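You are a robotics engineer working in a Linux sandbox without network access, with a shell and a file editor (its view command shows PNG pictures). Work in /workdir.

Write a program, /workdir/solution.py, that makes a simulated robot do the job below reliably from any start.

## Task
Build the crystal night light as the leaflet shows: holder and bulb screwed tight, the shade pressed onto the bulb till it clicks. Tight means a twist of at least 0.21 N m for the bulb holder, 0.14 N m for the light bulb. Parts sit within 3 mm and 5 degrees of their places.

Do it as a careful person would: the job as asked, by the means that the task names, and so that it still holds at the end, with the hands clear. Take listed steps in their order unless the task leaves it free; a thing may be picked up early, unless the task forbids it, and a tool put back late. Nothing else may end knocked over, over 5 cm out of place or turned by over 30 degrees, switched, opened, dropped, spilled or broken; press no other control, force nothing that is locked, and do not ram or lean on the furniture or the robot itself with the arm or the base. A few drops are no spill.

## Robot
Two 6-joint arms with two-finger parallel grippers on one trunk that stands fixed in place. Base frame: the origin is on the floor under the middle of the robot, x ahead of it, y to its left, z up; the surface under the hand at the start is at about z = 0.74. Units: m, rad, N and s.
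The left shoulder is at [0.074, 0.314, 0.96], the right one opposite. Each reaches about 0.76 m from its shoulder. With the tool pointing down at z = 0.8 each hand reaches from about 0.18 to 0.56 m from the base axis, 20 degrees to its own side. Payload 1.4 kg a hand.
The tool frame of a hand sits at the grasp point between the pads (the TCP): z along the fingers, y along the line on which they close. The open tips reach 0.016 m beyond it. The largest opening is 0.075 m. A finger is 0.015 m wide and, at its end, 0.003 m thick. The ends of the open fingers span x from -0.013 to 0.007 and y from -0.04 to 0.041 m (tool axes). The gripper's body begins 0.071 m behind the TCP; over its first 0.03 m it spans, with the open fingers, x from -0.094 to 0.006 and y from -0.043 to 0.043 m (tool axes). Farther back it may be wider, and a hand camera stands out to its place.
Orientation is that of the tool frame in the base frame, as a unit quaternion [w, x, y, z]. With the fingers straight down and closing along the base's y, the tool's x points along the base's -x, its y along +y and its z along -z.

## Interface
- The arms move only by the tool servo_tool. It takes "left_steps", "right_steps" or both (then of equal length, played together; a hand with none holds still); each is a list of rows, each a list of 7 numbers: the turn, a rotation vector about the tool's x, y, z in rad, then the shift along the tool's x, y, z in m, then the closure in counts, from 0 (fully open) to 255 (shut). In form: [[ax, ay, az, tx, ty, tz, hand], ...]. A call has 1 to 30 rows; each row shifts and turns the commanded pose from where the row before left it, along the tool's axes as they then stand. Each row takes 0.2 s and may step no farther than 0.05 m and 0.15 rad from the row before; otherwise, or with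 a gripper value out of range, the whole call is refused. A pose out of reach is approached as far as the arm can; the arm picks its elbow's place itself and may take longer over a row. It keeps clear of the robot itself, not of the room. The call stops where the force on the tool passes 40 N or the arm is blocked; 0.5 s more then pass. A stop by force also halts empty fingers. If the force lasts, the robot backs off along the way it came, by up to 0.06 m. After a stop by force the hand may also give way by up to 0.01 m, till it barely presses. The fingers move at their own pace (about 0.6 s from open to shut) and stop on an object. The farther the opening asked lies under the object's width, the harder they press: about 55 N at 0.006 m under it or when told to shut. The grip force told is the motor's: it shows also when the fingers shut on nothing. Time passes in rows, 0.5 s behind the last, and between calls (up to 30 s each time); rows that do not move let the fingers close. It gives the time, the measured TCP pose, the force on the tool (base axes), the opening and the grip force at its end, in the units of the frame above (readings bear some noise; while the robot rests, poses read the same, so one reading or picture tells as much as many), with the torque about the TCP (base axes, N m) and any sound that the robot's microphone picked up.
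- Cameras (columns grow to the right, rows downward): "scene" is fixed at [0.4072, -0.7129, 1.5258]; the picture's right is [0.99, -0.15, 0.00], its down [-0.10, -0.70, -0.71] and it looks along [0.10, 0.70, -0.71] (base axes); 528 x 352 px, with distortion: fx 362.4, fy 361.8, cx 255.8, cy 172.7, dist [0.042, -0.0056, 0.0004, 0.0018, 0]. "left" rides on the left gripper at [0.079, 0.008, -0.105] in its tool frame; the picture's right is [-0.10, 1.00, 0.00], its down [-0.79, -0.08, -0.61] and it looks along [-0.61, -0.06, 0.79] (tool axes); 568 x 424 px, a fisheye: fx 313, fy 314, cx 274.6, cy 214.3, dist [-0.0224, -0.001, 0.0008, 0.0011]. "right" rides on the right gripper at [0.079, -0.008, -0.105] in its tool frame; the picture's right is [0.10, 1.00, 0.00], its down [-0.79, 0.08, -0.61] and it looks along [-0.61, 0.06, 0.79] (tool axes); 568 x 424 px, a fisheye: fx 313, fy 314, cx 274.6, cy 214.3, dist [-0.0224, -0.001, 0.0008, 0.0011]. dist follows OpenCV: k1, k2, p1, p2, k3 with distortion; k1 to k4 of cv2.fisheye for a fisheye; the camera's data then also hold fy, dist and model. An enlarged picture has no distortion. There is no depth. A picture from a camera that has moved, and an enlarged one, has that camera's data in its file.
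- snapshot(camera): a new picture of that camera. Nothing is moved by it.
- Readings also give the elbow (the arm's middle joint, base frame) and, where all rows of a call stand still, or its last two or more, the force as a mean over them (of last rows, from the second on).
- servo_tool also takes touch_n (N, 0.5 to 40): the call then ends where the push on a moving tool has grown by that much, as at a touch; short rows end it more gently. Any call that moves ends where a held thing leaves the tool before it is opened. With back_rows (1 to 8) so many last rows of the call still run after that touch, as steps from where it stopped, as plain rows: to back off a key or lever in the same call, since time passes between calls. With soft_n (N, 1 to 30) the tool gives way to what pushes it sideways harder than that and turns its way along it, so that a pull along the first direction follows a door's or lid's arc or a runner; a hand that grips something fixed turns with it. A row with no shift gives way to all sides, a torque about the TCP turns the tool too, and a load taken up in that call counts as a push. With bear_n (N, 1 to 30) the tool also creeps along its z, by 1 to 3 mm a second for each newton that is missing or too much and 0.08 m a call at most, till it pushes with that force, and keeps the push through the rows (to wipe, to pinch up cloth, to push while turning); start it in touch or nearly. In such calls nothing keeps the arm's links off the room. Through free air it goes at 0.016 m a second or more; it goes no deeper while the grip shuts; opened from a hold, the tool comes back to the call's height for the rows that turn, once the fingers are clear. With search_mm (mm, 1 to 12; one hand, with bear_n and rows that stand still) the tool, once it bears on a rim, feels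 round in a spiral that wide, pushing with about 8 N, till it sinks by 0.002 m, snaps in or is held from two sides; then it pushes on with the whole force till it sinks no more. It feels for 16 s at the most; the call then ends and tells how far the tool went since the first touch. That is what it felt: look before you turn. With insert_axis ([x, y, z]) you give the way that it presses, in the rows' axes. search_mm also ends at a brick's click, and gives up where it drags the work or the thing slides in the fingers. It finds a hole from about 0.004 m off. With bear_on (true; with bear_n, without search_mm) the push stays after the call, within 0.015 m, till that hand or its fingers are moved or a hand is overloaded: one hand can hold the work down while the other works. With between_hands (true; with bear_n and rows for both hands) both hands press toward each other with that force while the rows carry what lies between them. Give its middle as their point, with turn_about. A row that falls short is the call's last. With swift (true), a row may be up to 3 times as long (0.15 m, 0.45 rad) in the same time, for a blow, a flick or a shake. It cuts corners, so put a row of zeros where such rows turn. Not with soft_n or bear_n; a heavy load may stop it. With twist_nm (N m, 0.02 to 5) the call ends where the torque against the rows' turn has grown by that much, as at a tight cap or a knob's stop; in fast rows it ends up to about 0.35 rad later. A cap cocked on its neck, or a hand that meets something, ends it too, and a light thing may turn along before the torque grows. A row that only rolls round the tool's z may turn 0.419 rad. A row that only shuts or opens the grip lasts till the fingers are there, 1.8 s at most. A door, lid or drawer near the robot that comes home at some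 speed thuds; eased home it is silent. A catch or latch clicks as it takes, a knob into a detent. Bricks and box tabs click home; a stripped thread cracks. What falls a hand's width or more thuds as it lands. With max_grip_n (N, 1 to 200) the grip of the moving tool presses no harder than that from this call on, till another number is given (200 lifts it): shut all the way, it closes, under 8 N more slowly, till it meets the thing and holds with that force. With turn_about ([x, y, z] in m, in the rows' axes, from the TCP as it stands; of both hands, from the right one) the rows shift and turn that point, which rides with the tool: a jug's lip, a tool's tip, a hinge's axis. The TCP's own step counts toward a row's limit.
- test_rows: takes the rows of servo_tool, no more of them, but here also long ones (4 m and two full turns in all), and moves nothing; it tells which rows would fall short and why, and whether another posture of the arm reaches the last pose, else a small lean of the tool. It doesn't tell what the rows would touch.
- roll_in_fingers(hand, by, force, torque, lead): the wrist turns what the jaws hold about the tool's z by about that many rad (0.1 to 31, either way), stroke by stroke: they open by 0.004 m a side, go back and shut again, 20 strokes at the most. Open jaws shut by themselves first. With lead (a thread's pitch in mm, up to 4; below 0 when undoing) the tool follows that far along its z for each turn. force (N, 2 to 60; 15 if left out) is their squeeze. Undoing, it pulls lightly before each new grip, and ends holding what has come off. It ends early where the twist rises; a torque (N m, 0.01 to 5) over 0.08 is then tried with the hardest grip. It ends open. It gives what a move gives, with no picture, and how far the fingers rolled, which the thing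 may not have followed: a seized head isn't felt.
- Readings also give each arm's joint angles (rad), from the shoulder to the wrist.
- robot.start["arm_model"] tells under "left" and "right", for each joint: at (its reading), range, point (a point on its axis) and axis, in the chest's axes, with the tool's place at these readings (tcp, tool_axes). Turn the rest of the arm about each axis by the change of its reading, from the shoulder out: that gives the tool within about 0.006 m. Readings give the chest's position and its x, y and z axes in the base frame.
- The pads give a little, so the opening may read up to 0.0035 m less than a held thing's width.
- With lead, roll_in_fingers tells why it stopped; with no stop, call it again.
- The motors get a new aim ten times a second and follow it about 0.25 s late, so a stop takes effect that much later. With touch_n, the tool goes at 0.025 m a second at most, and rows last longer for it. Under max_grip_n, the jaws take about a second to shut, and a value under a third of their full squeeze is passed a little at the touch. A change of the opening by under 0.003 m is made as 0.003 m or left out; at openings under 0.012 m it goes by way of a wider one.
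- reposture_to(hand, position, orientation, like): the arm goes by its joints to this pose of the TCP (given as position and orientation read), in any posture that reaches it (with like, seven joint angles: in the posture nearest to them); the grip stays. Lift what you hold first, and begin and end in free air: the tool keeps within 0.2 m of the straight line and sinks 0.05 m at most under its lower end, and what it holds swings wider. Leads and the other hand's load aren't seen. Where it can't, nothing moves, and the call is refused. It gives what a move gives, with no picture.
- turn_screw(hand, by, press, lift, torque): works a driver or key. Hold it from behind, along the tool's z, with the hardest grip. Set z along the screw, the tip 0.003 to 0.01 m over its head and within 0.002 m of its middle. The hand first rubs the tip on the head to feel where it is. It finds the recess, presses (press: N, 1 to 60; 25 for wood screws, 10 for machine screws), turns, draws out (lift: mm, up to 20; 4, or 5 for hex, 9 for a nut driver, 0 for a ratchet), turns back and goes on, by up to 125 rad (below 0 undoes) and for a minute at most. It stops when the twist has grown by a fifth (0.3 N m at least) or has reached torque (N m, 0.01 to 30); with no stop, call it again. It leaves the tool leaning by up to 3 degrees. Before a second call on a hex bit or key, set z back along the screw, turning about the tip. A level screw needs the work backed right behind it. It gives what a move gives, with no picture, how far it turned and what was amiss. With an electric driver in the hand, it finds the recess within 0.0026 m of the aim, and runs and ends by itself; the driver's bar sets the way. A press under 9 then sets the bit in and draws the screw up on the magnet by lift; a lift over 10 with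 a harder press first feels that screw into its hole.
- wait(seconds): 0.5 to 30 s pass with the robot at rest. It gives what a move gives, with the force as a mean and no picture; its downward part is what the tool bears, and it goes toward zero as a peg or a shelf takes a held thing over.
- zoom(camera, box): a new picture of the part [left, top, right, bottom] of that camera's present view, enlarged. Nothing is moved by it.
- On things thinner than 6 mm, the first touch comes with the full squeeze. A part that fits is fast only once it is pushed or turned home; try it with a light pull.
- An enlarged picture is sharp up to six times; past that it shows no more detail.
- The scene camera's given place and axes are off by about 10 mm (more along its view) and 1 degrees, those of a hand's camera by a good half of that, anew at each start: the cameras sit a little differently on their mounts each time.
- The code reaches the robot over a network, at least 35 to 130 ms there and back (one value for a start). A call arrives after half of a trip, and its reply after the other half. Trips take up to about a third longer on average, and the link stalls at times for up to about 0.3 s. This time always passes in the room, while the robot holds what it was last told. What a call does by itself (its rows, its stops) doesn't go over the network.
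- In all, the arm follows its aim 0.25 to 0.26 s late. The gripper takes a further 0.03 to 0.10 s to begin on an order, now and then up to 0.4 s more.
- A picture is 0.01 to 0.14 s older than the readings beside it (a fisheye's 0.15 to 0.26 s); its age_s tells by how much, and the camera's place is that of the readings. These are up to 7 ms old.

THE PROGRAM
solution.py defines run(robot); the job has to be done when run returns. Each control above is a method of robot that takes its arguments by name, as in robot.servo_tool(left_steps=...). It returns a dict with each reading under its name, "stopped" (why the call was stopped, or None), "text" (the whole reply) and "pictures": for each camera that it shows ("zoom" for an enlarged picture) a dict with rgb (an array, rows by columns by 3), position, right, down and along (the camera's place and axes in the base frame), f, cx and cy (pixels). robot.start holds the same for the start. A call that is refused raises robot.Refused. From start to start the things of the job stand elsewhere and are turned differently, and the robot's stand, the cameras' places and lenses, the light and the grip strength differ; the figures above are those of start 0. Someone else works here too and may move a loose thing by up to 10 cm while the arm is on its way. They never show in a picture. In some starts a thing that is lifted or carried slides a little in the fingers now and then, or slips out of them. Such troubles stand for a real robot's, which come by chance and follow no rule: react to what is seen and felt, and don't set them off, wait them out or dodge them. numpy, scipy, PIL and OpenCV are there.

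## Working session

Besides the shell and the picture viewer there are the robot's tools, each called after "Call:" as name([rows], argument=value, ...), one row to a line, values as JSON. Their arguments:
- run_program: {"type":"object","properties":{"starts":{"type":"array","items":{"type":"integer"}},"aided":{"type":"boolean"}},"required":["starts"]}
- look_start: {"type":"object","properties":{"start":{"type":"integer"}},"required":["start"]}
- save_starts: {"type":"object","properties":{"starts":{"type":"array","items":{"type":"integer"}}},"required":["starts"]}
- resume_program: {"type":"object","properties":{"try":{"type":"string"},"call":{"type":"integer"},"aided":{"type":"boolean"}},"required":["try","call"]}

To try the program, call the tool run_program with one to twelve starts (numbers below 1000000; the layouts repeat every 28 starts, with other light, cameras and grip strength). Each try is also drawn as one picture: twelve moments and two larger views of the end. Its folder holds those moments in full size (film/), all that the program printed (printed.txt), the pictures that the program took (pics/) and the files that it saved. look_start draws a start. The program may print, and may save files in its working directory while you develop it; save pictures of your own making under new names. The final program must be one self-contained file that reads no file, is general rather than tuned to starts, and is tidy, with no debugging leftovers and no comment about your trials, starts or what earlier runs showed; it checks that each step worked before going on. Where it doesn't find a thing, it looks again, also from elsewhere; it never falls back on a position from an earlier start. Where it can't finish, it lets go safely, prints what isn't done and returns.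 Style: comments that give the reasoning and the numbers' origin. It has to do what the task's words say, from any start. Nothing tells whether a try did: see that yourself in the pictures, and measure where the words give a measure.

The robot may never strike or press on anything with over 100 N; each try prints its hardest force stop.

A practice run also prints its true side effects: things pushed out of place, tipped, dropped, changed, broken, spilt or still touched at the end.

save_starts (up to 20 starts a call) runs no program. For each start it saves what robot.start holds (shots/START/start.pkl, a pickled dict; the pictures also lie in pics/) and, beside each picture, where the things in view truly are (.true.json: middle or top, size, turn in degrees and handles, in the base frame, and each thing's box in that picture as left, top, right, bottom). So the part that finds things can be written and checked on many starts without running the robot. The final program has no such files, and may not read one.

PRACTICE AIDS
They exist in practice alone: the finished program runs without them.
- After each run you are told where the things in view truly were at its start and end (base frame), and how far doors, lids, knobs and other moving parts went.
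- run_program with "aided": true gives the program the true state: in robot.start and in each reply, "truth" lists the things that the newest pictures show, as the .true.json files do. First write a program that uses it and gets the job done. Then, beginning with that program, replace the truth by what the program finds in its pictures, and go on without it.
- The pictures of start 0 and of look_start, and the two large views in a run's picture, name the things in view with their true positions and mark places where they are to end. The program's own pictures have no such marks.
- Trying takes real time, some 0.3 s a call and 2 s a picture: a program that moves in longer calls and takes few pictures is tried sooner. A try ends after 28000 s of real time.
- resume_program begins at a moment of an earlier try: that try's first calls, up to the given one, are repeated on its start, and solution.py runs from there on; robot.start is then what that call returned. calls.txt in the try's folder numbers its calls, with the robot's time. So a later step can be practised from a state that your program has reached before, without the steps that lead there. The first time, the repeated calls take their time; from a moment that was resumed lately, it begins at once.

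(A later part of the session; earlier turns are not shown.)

View /workdir/v/a.png

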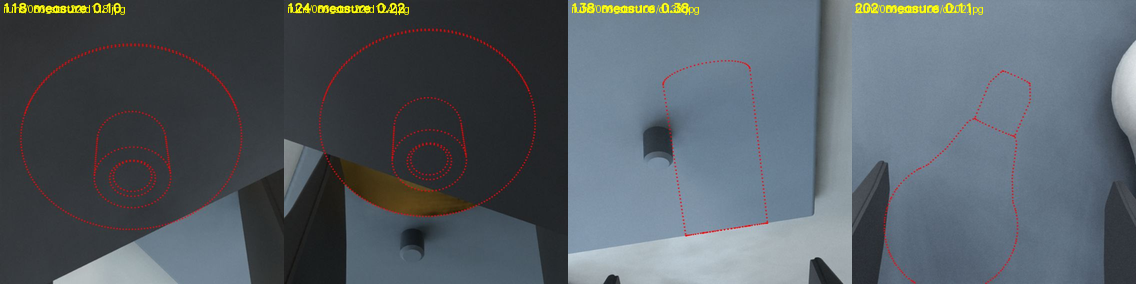

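```bash
cd /workdir && ls && wc -l src/*
```

```text
__pycache__
an1.py
an2.py
an3.py
an4.py
an5.py
an6.py
dev.py
ed.py
fin.py
final.py
kin.py
kin0.py
mk.sh
mont.py
old
pics
reach.py
runs
shots
solution.py
src
start0
t1.py
t10.py
t11.py
t12.py
t13.py
t14.py
t15.py
t16.py
t17.py
t18.py
t19.py
t2.py
t20.py
t21.py
t22.py
t23.py
t24.py
t25.py
t26.py
t27.py
t28.py
t29.py
t3.py
t30.py
t31.py
t32.py
t33.py
t4.py
t40.py
t41.py
t42.py
t43.py
t44.py
t45.py
t46.py
t47.py
t48.py
t49.py
t5.py
t50.py
t51.py
t52.py
t53.py
t54.py
t55.py
t56.py
t57.py
t58.py
t59.py
t6.py
t60.py
t61.py
t62.py
t63.py
t64.py
t65.py
t66.py
t67.py
t68.py
t69.py
t7.py
t70.py
t71.py
t72.py
t73.py
t74.py
t75.py
t76.py
t8.py
t80.py
t81.py
t82.py
t83.py
t84.py
t85.py
t86.py
t87.py
t88.py
t89.py
t9.py
t90.py
t91.py
t92.py
t93.py
tl.py
v
w1.py
w2.py
    81 src/a_geo.py
   139 src/b_shapes.py
   233 src/c_view.py
   187 src/d_kin.py
     1 src/e0.py
     9 src/e1.py
    15 src/e10.py
     5 src/e11.py
    21 src/e12.py
    16 src/e13.py
    15 src/e14.py
    29 src/e15.py
     3 src/e16.py
    39 src/e17.py
    40 src/e18.py
    20 src/e19.py
    14 src/e2.py
    10 src/e20.py
    24 src/e21.py
    20 src/e22.py
    21 src/e23.py
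    29 src/e24.py
    25 src/e25.py
     8 src/e26.py
    28 src/e3.py
    22 src/e4.py
    31 src/e5.py
    17 src/e6.py
    25 src/e7.py
     9 src/e8.py
    16 src/e9.py
   118 src/e_room.py
   411 src/f_arm.py
   146 src/g_eyes.py
   409 src/ga_map.py
   263 src/h_hands.py
    11 src/head.txt
   249 src/i_build.py
    14 src/ik.txt
   222 src/j_screw.py
   205 src/k_shade.py
    60 src/l_job.py
    30 src/x0.py
    84 src/x1.py
    82 src/x2.py
  3456 total
```

```bash
cd /workdir && cat src/k_shade.py
```

```text
# ----------------------------------------------------------------------------------------------
# The shade
# ----------------------------------------------------------------------------------------------
HARDEST_PRESS = 28  # N; much beyond it the fingers slide off the finial


def press_leads(q, side):
    """How far each joint's command has to lead it: to take up its friction, and for each newton downward."""
    each = jacobian(q, side).T @ [0, 0, -1, 0, 0, 0] / STIFFNESS
    return 0.8 * np.clip(each * STIFFNESS * 50, -1, 1) * friction_lag(q), each


def most_force(q, side):
    """How hard the arm can press down in that posture (N) before a joint lags so far that it counts as blocked."""
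    forces, (slack, each) = np.arange(1, HARDEST_PRESS + 1), press_leads(q, side)
    lead = slack + forces[:, None] * each
    return int(np.sum((np.abs(lead).max(1) < MOST_LEAD) & (joint_room(q + lead) > 0.015)))


class Shader(Screwer):
    def __init__(self, robot):
        super().__init__(robot)
        self.asides = [20, -20, 0, -40, -30]  # headings to watch from (degrees); each attempt begins with the next

    def way_to_press(self, arm, hold):
        """The cost of lifting the shade over the bulb and pressing it on in that hold, and the best heading."""
        place, best = np.r_[self.room.things[FOOT].centre[:2], TABLE + HEIGHTS[SHADE]], (np.inf, 0)
        for aside in np.arange(-50, 51, 10) * DEG:
            p, rot = upright(hold, place, arm.heading(place) + aside)
            q = arm.cal.joints(np.array([p, p + 0.072 * UP]), rot)
            if joint_room(q).min() > 0.06 and lean_of(hold.axis) < 80 * DEG:
                lacking = HARDEST_PRESS - most_force(q[0], arm.side)
                cost = lacking / 5 + 3 * over_by(0.15, joint_room(q).min()) + 0.3 * abs(aside)
                best = min(best, (cost, arm.heading(place) + aside))
        return best

    def best_press(self):
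        """The cost, heading, arm and hold on the finial with which the shade can be pressed hardest."""
        options = []
        for arm, lean in product((self.right, self.left), range(35, 60, 3)):
            hold = hold_at(self.room.things[SHADE], lean * DEG, GRIPS[SHADE].place, SEATS[1])
            options.append((*self.way_to_press(arm, hold), arm, hold))
        return min(options, key=lambda option: option[0])

    def stand_by(self, arm):
        """Takes a camera to where it sees the holder and the shade over it from the side: 0.29 m away, or
        nearer where the arm can't fold up so far."""
        place = np.r_[self.room.things[FOOT].centre[:2], 1.02]
        arm.closure = closure_for(WIDEST)
        for away, aside in product((0.17, 0.14, 0.12), self.asides):
            yaw = arm.heading(place) + aside * DEG * MIRROR[arm.side][1]
            if self.visit(arm, place - away * leaning(np.pi / 2, yaw), attitude(yaw, 78 * DEG)):
                return self.find_candle(arm, 0.022)
        raise Trouble("the lamp can't be seen from the side")

    def find_candle(self, arm, doubt):
        """The holder's place and the lamp's axis, from the outline of sleeve, holder and bulb together."""
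        holder = self.room.things[HOLDER]
        view = self.close_up(arm, CANDLE, holder.centre + 0.01 * UP, doubt)
        fit = self.match(view, CANDLE, holder.centre, [UP], doubt, 0.03)
        fit = refine(view, fit, 0.002, 0.1, 0.0006)  # the camera's own tilt is unsure by a degree or two
        self.show(view, [fit], "candle", (fit.centre - holder.centre) * 1000, fit.axis[:2] / DEG)
        if fit.score < 0.45:
            raise Lost(FOOT)
        holder.centre = fit.centre
        self.shift_lamp(fit.centre)
        return fit

    def shade_offset(self, arm, candle, offset, axis, doubt):
        """How far the shade is from its place on the candle, and its axis, given a guess at both."""
        place = candle.centre + (HEIGHTS[SHADE] - HEIGHTS[HOLDER]) * candle.axis
        # Distances come from the outlines' sizes, and the shade's reads 1.4 % farther than the candle's.
        bias = 0.014 * flat(place - arm.cal.camera(arm.q)[0])
        view = arm.zoom(place + offset, SHADE.size + doubt)
        fit = self.match(view, SHADE, place + offset + bias, [axis], doubt)
        upend = swing(candle.axis, UP)
        offset, axis = upend @ (fit.centre - place - bias), upend @ fit.axis
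        self.show(view, [fit], "shade", offset * 1000, axis[:2] / DEG)
        self.truth(SHADE, BULB)
        if fit.score < 0.45:
            raise Trouble("the shade is not seen over the lamp")
        return offset, axis

    def clicked(self):
        return any(word in self.right.heard for word in ("snap", "click"))

    def press(self, arm):
        """Presses straight down with the gripped shade, harder and harder, till it clicks."""
        arm.grip(0, 60)
        (p0, rot0), jac = arm.pose(), jacobian(arm.q, arm.side)
        rot0 = swing(rot0 @ arm.held.axis, UP) @ rot0
        (slack, each), most = press_leads(arm.q, arm.side), most_force(arm.q, arm.side)
        base = arm.q + slack
        for force in [2, 4] + list(np.linspace(4, most, 2 + most // 3)[1:]):
            p, rot = arm.pose()
            # Under 20 N or so the fingers slide down the finial, till they land on the shade after 9 mm.
            if self.clicked() or norm(flat(p - p0)) > 0.005 or p0[2] - p[2] > 0.014:
                break
            # The springs aren't known exactly, so whatever the hand strays is taken off the next command.
            base = base + 0.7 * np.linalg.solve(jac, np.r_[flat(p0 - p), rotvec(rot0 @ rot.T)])
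            going = arm.send(list(np.linspace(arm.command, base + force * each, 4)[1:]), rest=2, may_stop=True)
            self.say("  press", force, going, (arm.pose()[0] - p0) * 1000, rotvec(rot0 @ arm.pose()[1].T) / DEG, arm.reply[arm.side + "_contact_force"], self.right.heard)
            if not going:
                break
        self.truth(SHADE, BULB)
        arm.relax()

    def lower_shade(self, arm):
        """Lowers the shade in that hand onto the bulb, guided by the other hand's camera, and presses it on."""
        hold, watcher = arm.held, arm.other
        place = self.stand_by(watcher).centre + (HEIGHTS[SHADE] - HEIGHTS[HOLDER]) * UP
        cost, yaw = self.way_to_press(arm, hold)
        if not np.isfinite(cost):
            raise Trouble("the shade sits badly in the fingers")

        def over(height):
            return upright(hold, place + height * UP, yaw)

        def look(doubt):
            """Corrects the place that this arm aims at by what the other sees."""
            nonlocal place
            self.check_hold(arm)
            p, rot = arm.pose()
            centre = p + rot @ hold.centre
            place = centre - self.shade_offset(watcher, candle, centre - place, rot @ hold.axis, doubt)[0]

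        arm.travel(arm.reach(*over(0.072)), rest=2)  # its rim clears the bulb from 0.056 m up
        candle = self.find_candle(watcher, 0.008)  # once the shade hides the bulb, the outline tells too little
        self.right.heard, pressed = "", False
        try:
            for height, doubt in ((0.066, 0.02), (0.034, 0.006), (0.014, 0.004)):
                arm.line(*over(height), 0.012)
                arm.settle(*over(height), hold.centre, 0.0012, 0.003, 0.015, 5)
                look(doubt)
            # The clip takes only within 2 mm of the bulb's axis.  It meets the bulb 1 to 2 mm over its place.
            arm.poise(*over(0), hold.centre, 0.009, 0.0007)
            look(0.004)
            for _ in range(3):
                arm.poise(*over(0), hold.centre, 0.009, 0.0007)
                miss = arm.sink(*over(-0.001), hold.centre)
                self.say("  sunk", miss * 1000)
                if norm(miss[:2]) < 0.0025:
                    self.truth(SHADE, BULB)
                    self.press(arm)
                    pressed = True
                    break
                arm.line(*over(0.009), 0.006)
        finally:
            # Without a click, it is lifted off again, or left on the bulb for an arm that presses much harder.
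            best = self.best_press()
            if arm.held and (self.clicked() or pressed and best[2] is watcher and best[0] < cost - 0.8):
                arm.unload().score = 0
                arm.grip(GRIPS[SHADE].opening + 0.006)
                arm.back_off(0.025 * UP, 0.012)
            elif arm.held:
                arm.grip(0, GRIPS[SHADE].force)
                arm.back_off((place[2] + 0.066 - (arm.pose()[0] + arm.pose()[1] @ hold.centre)[2]) * UP, 0.012)
                self.check_hold(arm, 0.012)
        if not arm.held and not self.seen_on_lamp(watcher, SHADE):
            raise Lost(SHADE)
        if not self.clicked():
            raise Trouble("the shade has not clicked")

    def retake_shade(self):
        """Lifts the shade that rests on the bulb off it, with the arm that presses hardest; gives that arm."""
        cost, yaw, arm, hold = self.best_press()
        self.say("retake", arm.side, cost, lean_of(hold.axis) / DEG)
        if not np.isfinite(cost):
            raise Trouble("no hand reaches the top of the shade")
        arm.other.park()
        try:
            arm.closure = closure_for(GRIPS[SHADE].opening)
            arm.travel(arm.reach(*upright(hold, hold.thing.centre + 0.045 * UP, yaw)), rest=2)
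            self.measure(arm, hold.thing, 0.025, 0.45)
            self.take(arm, Grasp(*upright(hold, hold.thing.centre, yaw), hold))
        finally:
            self.lamp.remove(SHADE)
            hold.thing.score = float(bool(arm.held))
        if not arm.held:
            raise Lost(SHADE)
        arm.back_off(0.026 * UP)
        return arm

    def fit_shade(self):
        """Puts the shade on the bulb and presses it till it clicks."""
        self.asides.append(self.asides.pop(0))
        if not self.knows(FOOT):
            self.locate(FOOT)
        arm = self.left if self.left.held else self.right
        if SHADE not in self.lamp and (self.knows(SHADE) or not self.seen_on_lamp(self.left, SHADE)):
            arm.other.park()
            self.fetch(arm, SHADE, lambda hold: self.way_to_press(arm, hold)[0])
            self.lower_shade(arm)
        elif not self.clicked():
            arm = self.retake_shade()
            self.lower_shade(arm)
        watcher = arm.other
        candle = self.stand_by(watcher)
        offset, axis = self.shade_offset(watcher, candle, np.zeros(3), UP, 0.012)
        # With the bulb hidden, distances are unsure: only what lies across the line of sight is judged.
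        aside = cross(UP, unit(flat(candle.centre - watcher.cal.camera(watcher.q)[0])))
        if abs(offset @ aside) > 0.003 or abs(axis @ aside) > 5 * DEG:
            raise Trouble("the shade is not square on the bulb")
```

```bash
cd /workdir && cat src/h_hands.py
```

```text
# ----------------------------------------------------------------------------------------------
# Taking things and putting them down
# ----------------------------------------------------------------------------------------------
ANY_LEAN = np.array([-130, 131]) * DEG
# Where on the pads (x, z) the part may sit, from the safest place to the corner of the fingers.
SEATS = np.array([(-2, 0, 4), (-1, 0, 8), (0, 0, 10), (0.8, 0, 11.5), (1.4, 0, 12.5), (2, 0, 13.4)]) * 1e-3


class Grasp:
    def __init__(self, p, rot, hold, cost=0.0, seat=0, cramped=False):
        self.p, self.rot, self.hold, self.cost, self.cramped = p, rot, hold, cost, cramped
        self.kind = (round(lean_of(hold.axis) / DEG), seat)  # grasps of one kind hold the part alike


class Hands(Finder):
    def __init__(self, robot):
        super().__init__(robot)
        self.tried = {}

    def grasps(self, arm, thing, leans):
        """The ways to take a thing at such leans that are in reach and clear of the rest, cheapest first."""
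        shape, grip = thing.shape, GRIPS[thing.shape]
        ends = [thing.axis, -thing.axis] if grip.either_end else [thing.axis]
        yaws = np.array([turn(UP * a) for a in np.arange(0, 360, 10) * DEG])
        local = (yaws[:, None] @ np.array([attitude(0, a) for a in np.arange(*leans, 5 * DEG)])).reshape(-1, 3, 3)
        rot = np.concatenate([np.c_[np.array(across(a)).T, a] @ local for a in ends])
        axis = np.repeat(ends, len(local), 0)
        keep = (rot[:, 2, 2] < 0.05) & (np.abs(rot[:, 2, 1]) < 0.3) & (joint_room(arm.cal.joints(thing.centre, rot)) > -0.1)
        i, k = np.repeat(np.flatnonzero(keep), len(SEATS)), np.tile(np.arange(len(SEATS)), keep.sum())
        rot, axis = rot[i], axis[i]
        p = thing.centre + axis * grip.place - np.einsum("nij,nj->ni", rot, SEATS[k])
        q = arm.cal.joints(p, rot)
        room = np.minimum(joint_room(q), joint_room(arm.cal.joints(p + 0.045 * UP, rot)))
        rot, axis, p, q, room, k = (a[room > 0.08] for a in (rot, axis, p, q, room, k))
        if not len(q):
            return []
        centres, radii = arm.spheres(q, grip.opening, load=False)
        tips = np.r_[TIPS, np.zeros(len(radii) - len(TIPS), bool)]
        floor = self.room.floor_distance_at(thing, centres) - radii
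        others = self.room.distance(centres, [shape]) - radii
        for overhang in self.room.walls[:1] + [self.room.things[DISH]] * (DISH in self.lamp):  # to be passed on the way down
            others = np.min([others] + [overhang.distance(centres + h * UP) - radii for h in (0.02, 0.04, 0.055)], 0)
        itself = (thing.distance(centres) - radii).min(1)
        low, near, far = floor[:, tips].min(1), others[:, tips].min(1), np.minimum(floor, others)[:, ~tips].min(1)
        # Where there is no better way, the hand may brush what lies around.
        lack = np.max([2 * over_by(0.0008, low), over_by(0.001, near), over_by(0.004, far), 2 * over_by(0.001, itself)], 0)
        cost = (0.25 * k + 300 * over_by(0.0025, low) + 400 * over_by(0.006, near) + 100 * over_by(0.02, far) + 2000 * lack
                + 4 * over_by(0.4, room) + 4 * np.abs(rot[:, 2, 1]) + 0.3 * np.abs(q[:, 5]))
        for failed in self.tried.get(shape, []):  # a grasp that has not worked is not tried again soon
            cost += 1.5 * (np.linalg.norm(rot - failed, axis=(1, 2)) < 0.5)
        return [Grasp(p[n], rot[n], Hold(thing, rot[n].T @ (thing.centre - p[n]), rot[n].T @ axis[n]),
                      cost[n], k[n], lack[n] > 0.001) for n in np.argsort(cost) if lack[n] < 0.005]

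    def best_opening(self, arm, grasp):
        """The opening that leaves the fingers most room to stray, in toward the thing or out toward others."""
        thing, q, options = grasp.hold.thing, arm.reach(grasp.p, grasp.rot), []
        grip = GRIPS[thing.shape]
        for opening in np.minimum(grip.opening + np.arange(0, 0.019, 0.006), WIDEST):
            centres, radii = arm.spheres(q, opening, load=False)
            under = np.min(np.minimum(self.room.floor_distance_at(thing, centres), thing.distance(centres)) - radii)
            beside = np.min(self.room.distance(centres, [thing.shape]) - radii)
            if not options or under > min(0.002, options[0][2] - 0.0003):
                options.append((min((opening - grip.width) / 2, beside), opening, under))
        return max(options, key=lambda option: option[0])[1]

    def take(self, arm, grasp):
        """Goes over the thing, looks at it on the way down, grips it and lifts it.

        It stops short and gives False if the robot won't go down there, or if the thing, seen from near,
        is turned otherwise than planned.
        """
        thing, rot, seat = grasp.hold.thing, grasp.rot, grasp.hold.centre
        grip, planned = GRIPS[thing.shape], thing.axis
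        sign = np.sign(planned @ rot @ grasp.hold.axis)
        self.tried.setdefault(thing.shape, []).append(rot)
        opening = self.best_opening(arm, grasp)
        self.say("opening", opening - grip.width)
        arm.closure = closure_for(opening)
        arm.travel(arm.reach(grasp.p + 0.045 * UP, rot), rest=2)
        if not arm.allows([arm.reach(grasp.p, rot)]):
            return False
        # A move may end a centimetre aside, so the fingertips stop over the thing's top first.
        hand = hand_spheres(opening)
        over = np.clip(thing.hull()[:, 2].max() - grasp.p[2] - np.min(hand[:, :3] @ rot[2] - hand[:, 3]), 0.016, 0.035)
        for height, doubt, least in ((over, 0.012, 0.5), (0.004, 0.004, 0.4)):
            if arm.held_up():
                raise Trouble("something is in the way to the %s" % thing.shape.name)
            self.measure(arm, thing, doubt, least)
            if angle(thing.axis, planned) > 10 * DEG:
                self.tried[thing.shape].pop()
                return False
            if height < over:
                arm.settle(thing.centre - rot @ seat + over * UP, rot, seat, (opening - grip.width) / 5, 0.008, 0.06, 3)
            arm.line(thing.centre - rot @ seat + height * UP, rot, 0.012)
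        self.measure(arm, thing, 0.003, 0.4)
        arm.settle(thing.centre - rot @ seat, rot, seat, 0.0012, 0.0009, 0.035)
        self.say("at grasp", (arm.pose()[0] + arm.pose()[1] @ seat - thing.centre) * 1000)
        arm.grip(0, grip.force)
        self.say("gripped", arm.opening, arm.reply[arm.side + "_grasp_force"])
        if abs(arm.opening - grip.width + 0.001) > 0.0035:
            raise Trouble("the %s is not squarely between the fingers" % thing.shape.name)
        p, rot = arm.pose()
        arm.held = Hold(thing, rot.T @ (thing.centre - p) * [1, 0, 1], unit(rot.T @ thing.axis * sign * [1, 0, 1]))
        arm.back_off(0.04 * UP)
        self.check_hold(arm)
        self.tried[thing.shape].pop()
        return True

    def let_go(self, arm):
        arm.grip(min(GRIPS[arm.unload().shape].opening + 0.008, WIDEST))

    def free_spots(self, arm, thing):
        """Level places with room round them, those that suit the arm and lie near the thing first."""
        x, y = np.meshgrid(np.arange(max(0.26, self.room.front + 0.07), 0.56, 0.02), np.arange(-0.46, 0.46, 0.02))
        spots = np.c_[x.ravel(), y.ravel(), [TABLE + 0.012] * x.size]
        edges = np.min([np.abs(b.outside(spots)) for b in self.room.boards], 0)
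        space = self.room.distance(spots, [thing.shape]) - thing.shape.reach
        cost = (10 * np.abs(arm.span(spots) - 0.37) + 60 * over_by(0.05, space) + 10 * over_by(0.12, np.abs(spots[:, 1]))
                + 2 * np.linalg.norm(flat(thing.centre - spots), axis=1))
        found = []
        for n in np.argsort(cost):
            if edges[n] > thing.shape.reach + 0.005 and space[n] > 0.02 and all(norm(spots[n] - s) > 0.06 for s in found):
                found.append(spots[n])
        return [np.r_[s[:2], self.room.level(s)] for s in found[:5]]

    def rests(self, user, thing, tilt):
        """Ways for a thing to rest at free spots: standing if it can, or else lying at that tilt with
        its top as near to the robot's side as the wrist may allow."""
        shape = thing.shape
        ways = [(0.0, 0)] * (shape is not BULB) + [(tilt, a) for a in (180, 130, -130, 95, -95, 60, -60, 0) if tilt > 0.3]
        spots = self.free_spots(user, thing)
        for tilt, azimuth in ways:
            for spot in spots:
                axis = leaning(tilt, user.heading(spot) + azimuth * DEG)
                yield Thing(shape, spot + shape.depth(axis) * UP, axis)

    def lying_tilt(self, thing):
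        """A ball rests at any tilt; a thing that is upside down can only be laid on its side at first."""
        return GRIPS[thing.shape].lying or min(angle(thing.axis, UP), np.pi / 2)

    def best_grasp(self, arm, thing, fitness):
        """The cheapest grasp, counting what the fitness function makes of its hold; None if there is none."""
        grasps = self.grasps(arm, thing, GRIPS[thing.shape].leans)
        holds = {grasp.kind[0]: grasp.hold for grasp in reversed(grasps)}
        # The hold will come out a few degrees off the plan, and should still do then.
        extra = {lean: fitness(hold) + 2 * sum(np.isinf(fitness(pivoted(hold, by * DEG))) for by in (-4, 4))
                 for lean, hold in holds.items()}
        for grasp in grasps:  # a ball's bore is known well enough only once the ball stands on its flat
            grasp.cost += extra[grasp.kind[0]] + 5 * (thing.shape in BALLS and thing.axis[2] < 0.99)
        return min((g for g in grasps if np.isfinite(g.cost)), key=lambda g: g.cost, default=None)

    def plan_shift(self, user, thing, fitness):
        """An arm, its grasp and its way to put the thing down, so that the user arm can then take it
        for the lamp, with the cost of the worst of the three grasps; failing that, any shift."""
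        best = (np.inf, None, None, None)
        for arm in (user, user.other):
            picks = {g.kind: g for g in reversed(self.grasps(arm, thing, ANY_LEAN))}
            for there in self.rests(user, thing, self.lying_tilt(thing)) if picks else ():
                pairs = [(picks[g.kind], g) for g in self.grasps(arm, there, ANY_LEAN) if g.kind in picks]
                if pairs:
                    pick, drop = min(pairs, key=lambda pair: pair[0].cost + pair[1].cost)
                    then = self.best_grasp(user, there, fitness)
                    cost = max(pick.cost, drop.cost, then.cost if then else 20) + 0.5 * (arm is not user)
                    best = min(best, (cost, arm, pick, drop), key=lambda plan: plan[0])
                    if cost < max(2.5, pick.cost + 0.6):
                        return best
        return best

    def put_down(self, arm, there, rot):
        """Sets the thing in the hand down at that place, with the tool turned about like rot."""
        hold, shape = arm.held, there.shape
        axis, hand = there.axis * np.sign(there.axis @ rot @ hold.axis), hand_spheres(GRIPS[shape].opening)
        level = self.room.level(there.centre)

        def over(height):
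            """The pose in which the thing, or else the hand, is that far over the surface."""
            now = swing(rot @ hold.axis, axis) @ rot if angle(rot @ hold.axis, axis) < 0.2 else rot
            depth = max(shape.depth(now @ hold.axis), np.max(hand[:, 3] - (hand[:, :3] - hold.centre) @ now[2]) + 0.001)
            return np.r_[there.centre[:2], level + depth + height] - now @ hold.centre, now

        arm.travel(arm.reach(*over(0.03)), rest=2)
        try:
            self.check_hold(arm)
        except Trouble:
            pass  # the fingers still feel it, and it has to go down all the same
        arm.line(*over(0.006), 0.012)
        arm.settle(*over(0.0), hold.centre, 0.004, 0.001, 0.03, 4)
        self.let_go(arm)
        arm.back_off(0.045 * UP)

    def set_aside(self, arm):
        """Puts down whatever the hand holds at a free spot, as nearly at rest as the hold allows."""
        hold, shape, options = arm.held, arm.held.thing.shape, []
        self.say("SET ASIDE", shape.name)
        arm.other.park()
        for spot, aside, lean in product(self.free_spots(arm, hold.thing), range(-120, 121, 30), range(-40, 71, 5)):
            rot = attitude(arm.heading(spot) + aside * DEG, lean * DEG)
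            axis = rot @ hold.axis
            there = Thing(shape, spot + shape.depth(axis) * UP, axis)
            q = arm.cal.joints(there.centre - rot @ hold.centre + np.outer([0, 0.045], UP), rot)
            if joint_room(q).min() > 0.12:
                tilt = np.arccos(abs(axis[2])) if GRIPS[shape].either_end else angle(axis, UP)
                # It should stand, or else lie, and the hand should not have to let it fall for want of room.
                fall = over_by(0.001, arm.clearance(q, GRIPS[shape].opening, load=False).min())
                cost = 4 * min(tilt + (shape is BULB), abs(tilt - (GRIPS[shape].lying or np.pi / 2)) + 0.3) + 300 * fall
                options.append((cost + 4 * over_by(0.35, joint_room(q).min()) + 0.1 * abs(aside * DEG), there, rot))
        if not options:
            raise Trouble("there is no place to put the %s down" % shape.name)
        self.put_down(arm, *min(options, key=lambda option: option[0])[1:])

    def examine(self, user, shape):
        """Finds out just how a loose part lies, with the camera that gets nearest to it."""
        if not self.knows(shape):
            self.locate(shape)
        centre = self.room.things[shape].centre
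        arm = user.other if user.span(centre) > max(0.68, user.other.span(centre)) else user
        self.look_round(arm, centre)
        (self.inspect_ball if shape in BALLS else self.inspect)(arm, self.room.things[shape])

    def plan_fetch(self, user, thing, fitness, keen):
        """The next move toward getting a part into that hand: an arm, its grasp and, unless that is the
        hold wanted, how to put down again what it takes.  If keen, a poor grasp is bettered by a shift."""
        pick = self.best_grasp(user, thing, fitness)
        plan = (pick.cost if pick else np.inf, user, pick, None)
        if not pick or keen and pick.cost > 3.5:
            shift = self.plan_shift(user, thing, fitness)
            plan = shift if shift[0] + 1 < plan[0] else plan
        if not plan[2] and thing.shape in BALLS:  # a ball can be brought nearer without regard to its bore
            thing.axis = UP
            plan = self.plan_shift(user, thing, fitness)
        loose = [self.room.things[s] for s in self.neighbours(thing.centre) if s not in (thing.shape, FOOT)]
        for other in sorted(loose, key=lambda t: t.distance(thing.centre)):
            if (not plan[2] or keen and plan[2].cramped) and other.distance(thing.centre) < thing.shape.reach + 0.03:
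                self.examine(user, other.shape)  # it may be in the way
                shift = self.plan_shift(user, self.room.things[other.shape], lambda hold: 0.0)
                plan = shift if shift[0] + 2 < plan[0] else plan
        if not plan[2]:
            raise Trouble("there is no way to take the %s" % thing.shape.name)
        self.say("=== grasp", plan[2].hold.thing.shape.name, plan[1].side, "shift" if plan[3] else "", plan[0], plan[2].kind, angle(plan[2].rot[:, 2], -UP) / DEG)
        return plan[1:]

    def fetch(self, user, shape, fitness):
        """Gets a part into that hand, in a hold for which the fitness function gives a finite cost."""
        for arm in (user, user.other):
            if arm.held and not (arm is user and arm.held.thing.shape is shape and np.isfinite(fitness(arm.held))):
                self.set_aside(arm)
        shifts, examined = 0, False
        for _ in range(8):
            if user.held:
                return
            if not examined:
                self.examine(user, shape)
            arm, pick, drop = self.plan_fetch(user, self.room.things[shape], fitness, shifts < 2)
            self.truth(shape)
            arm.other.park()
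            examined = True
            if self.take(arm, pick) and drop:
                self.put_down(arm, drop.hold.thing, drop.rot)
                shifts, examined = shifts + 1, False
        if not user.held:
            raise Trouble("the %s could not be taken" % shape.name)
```

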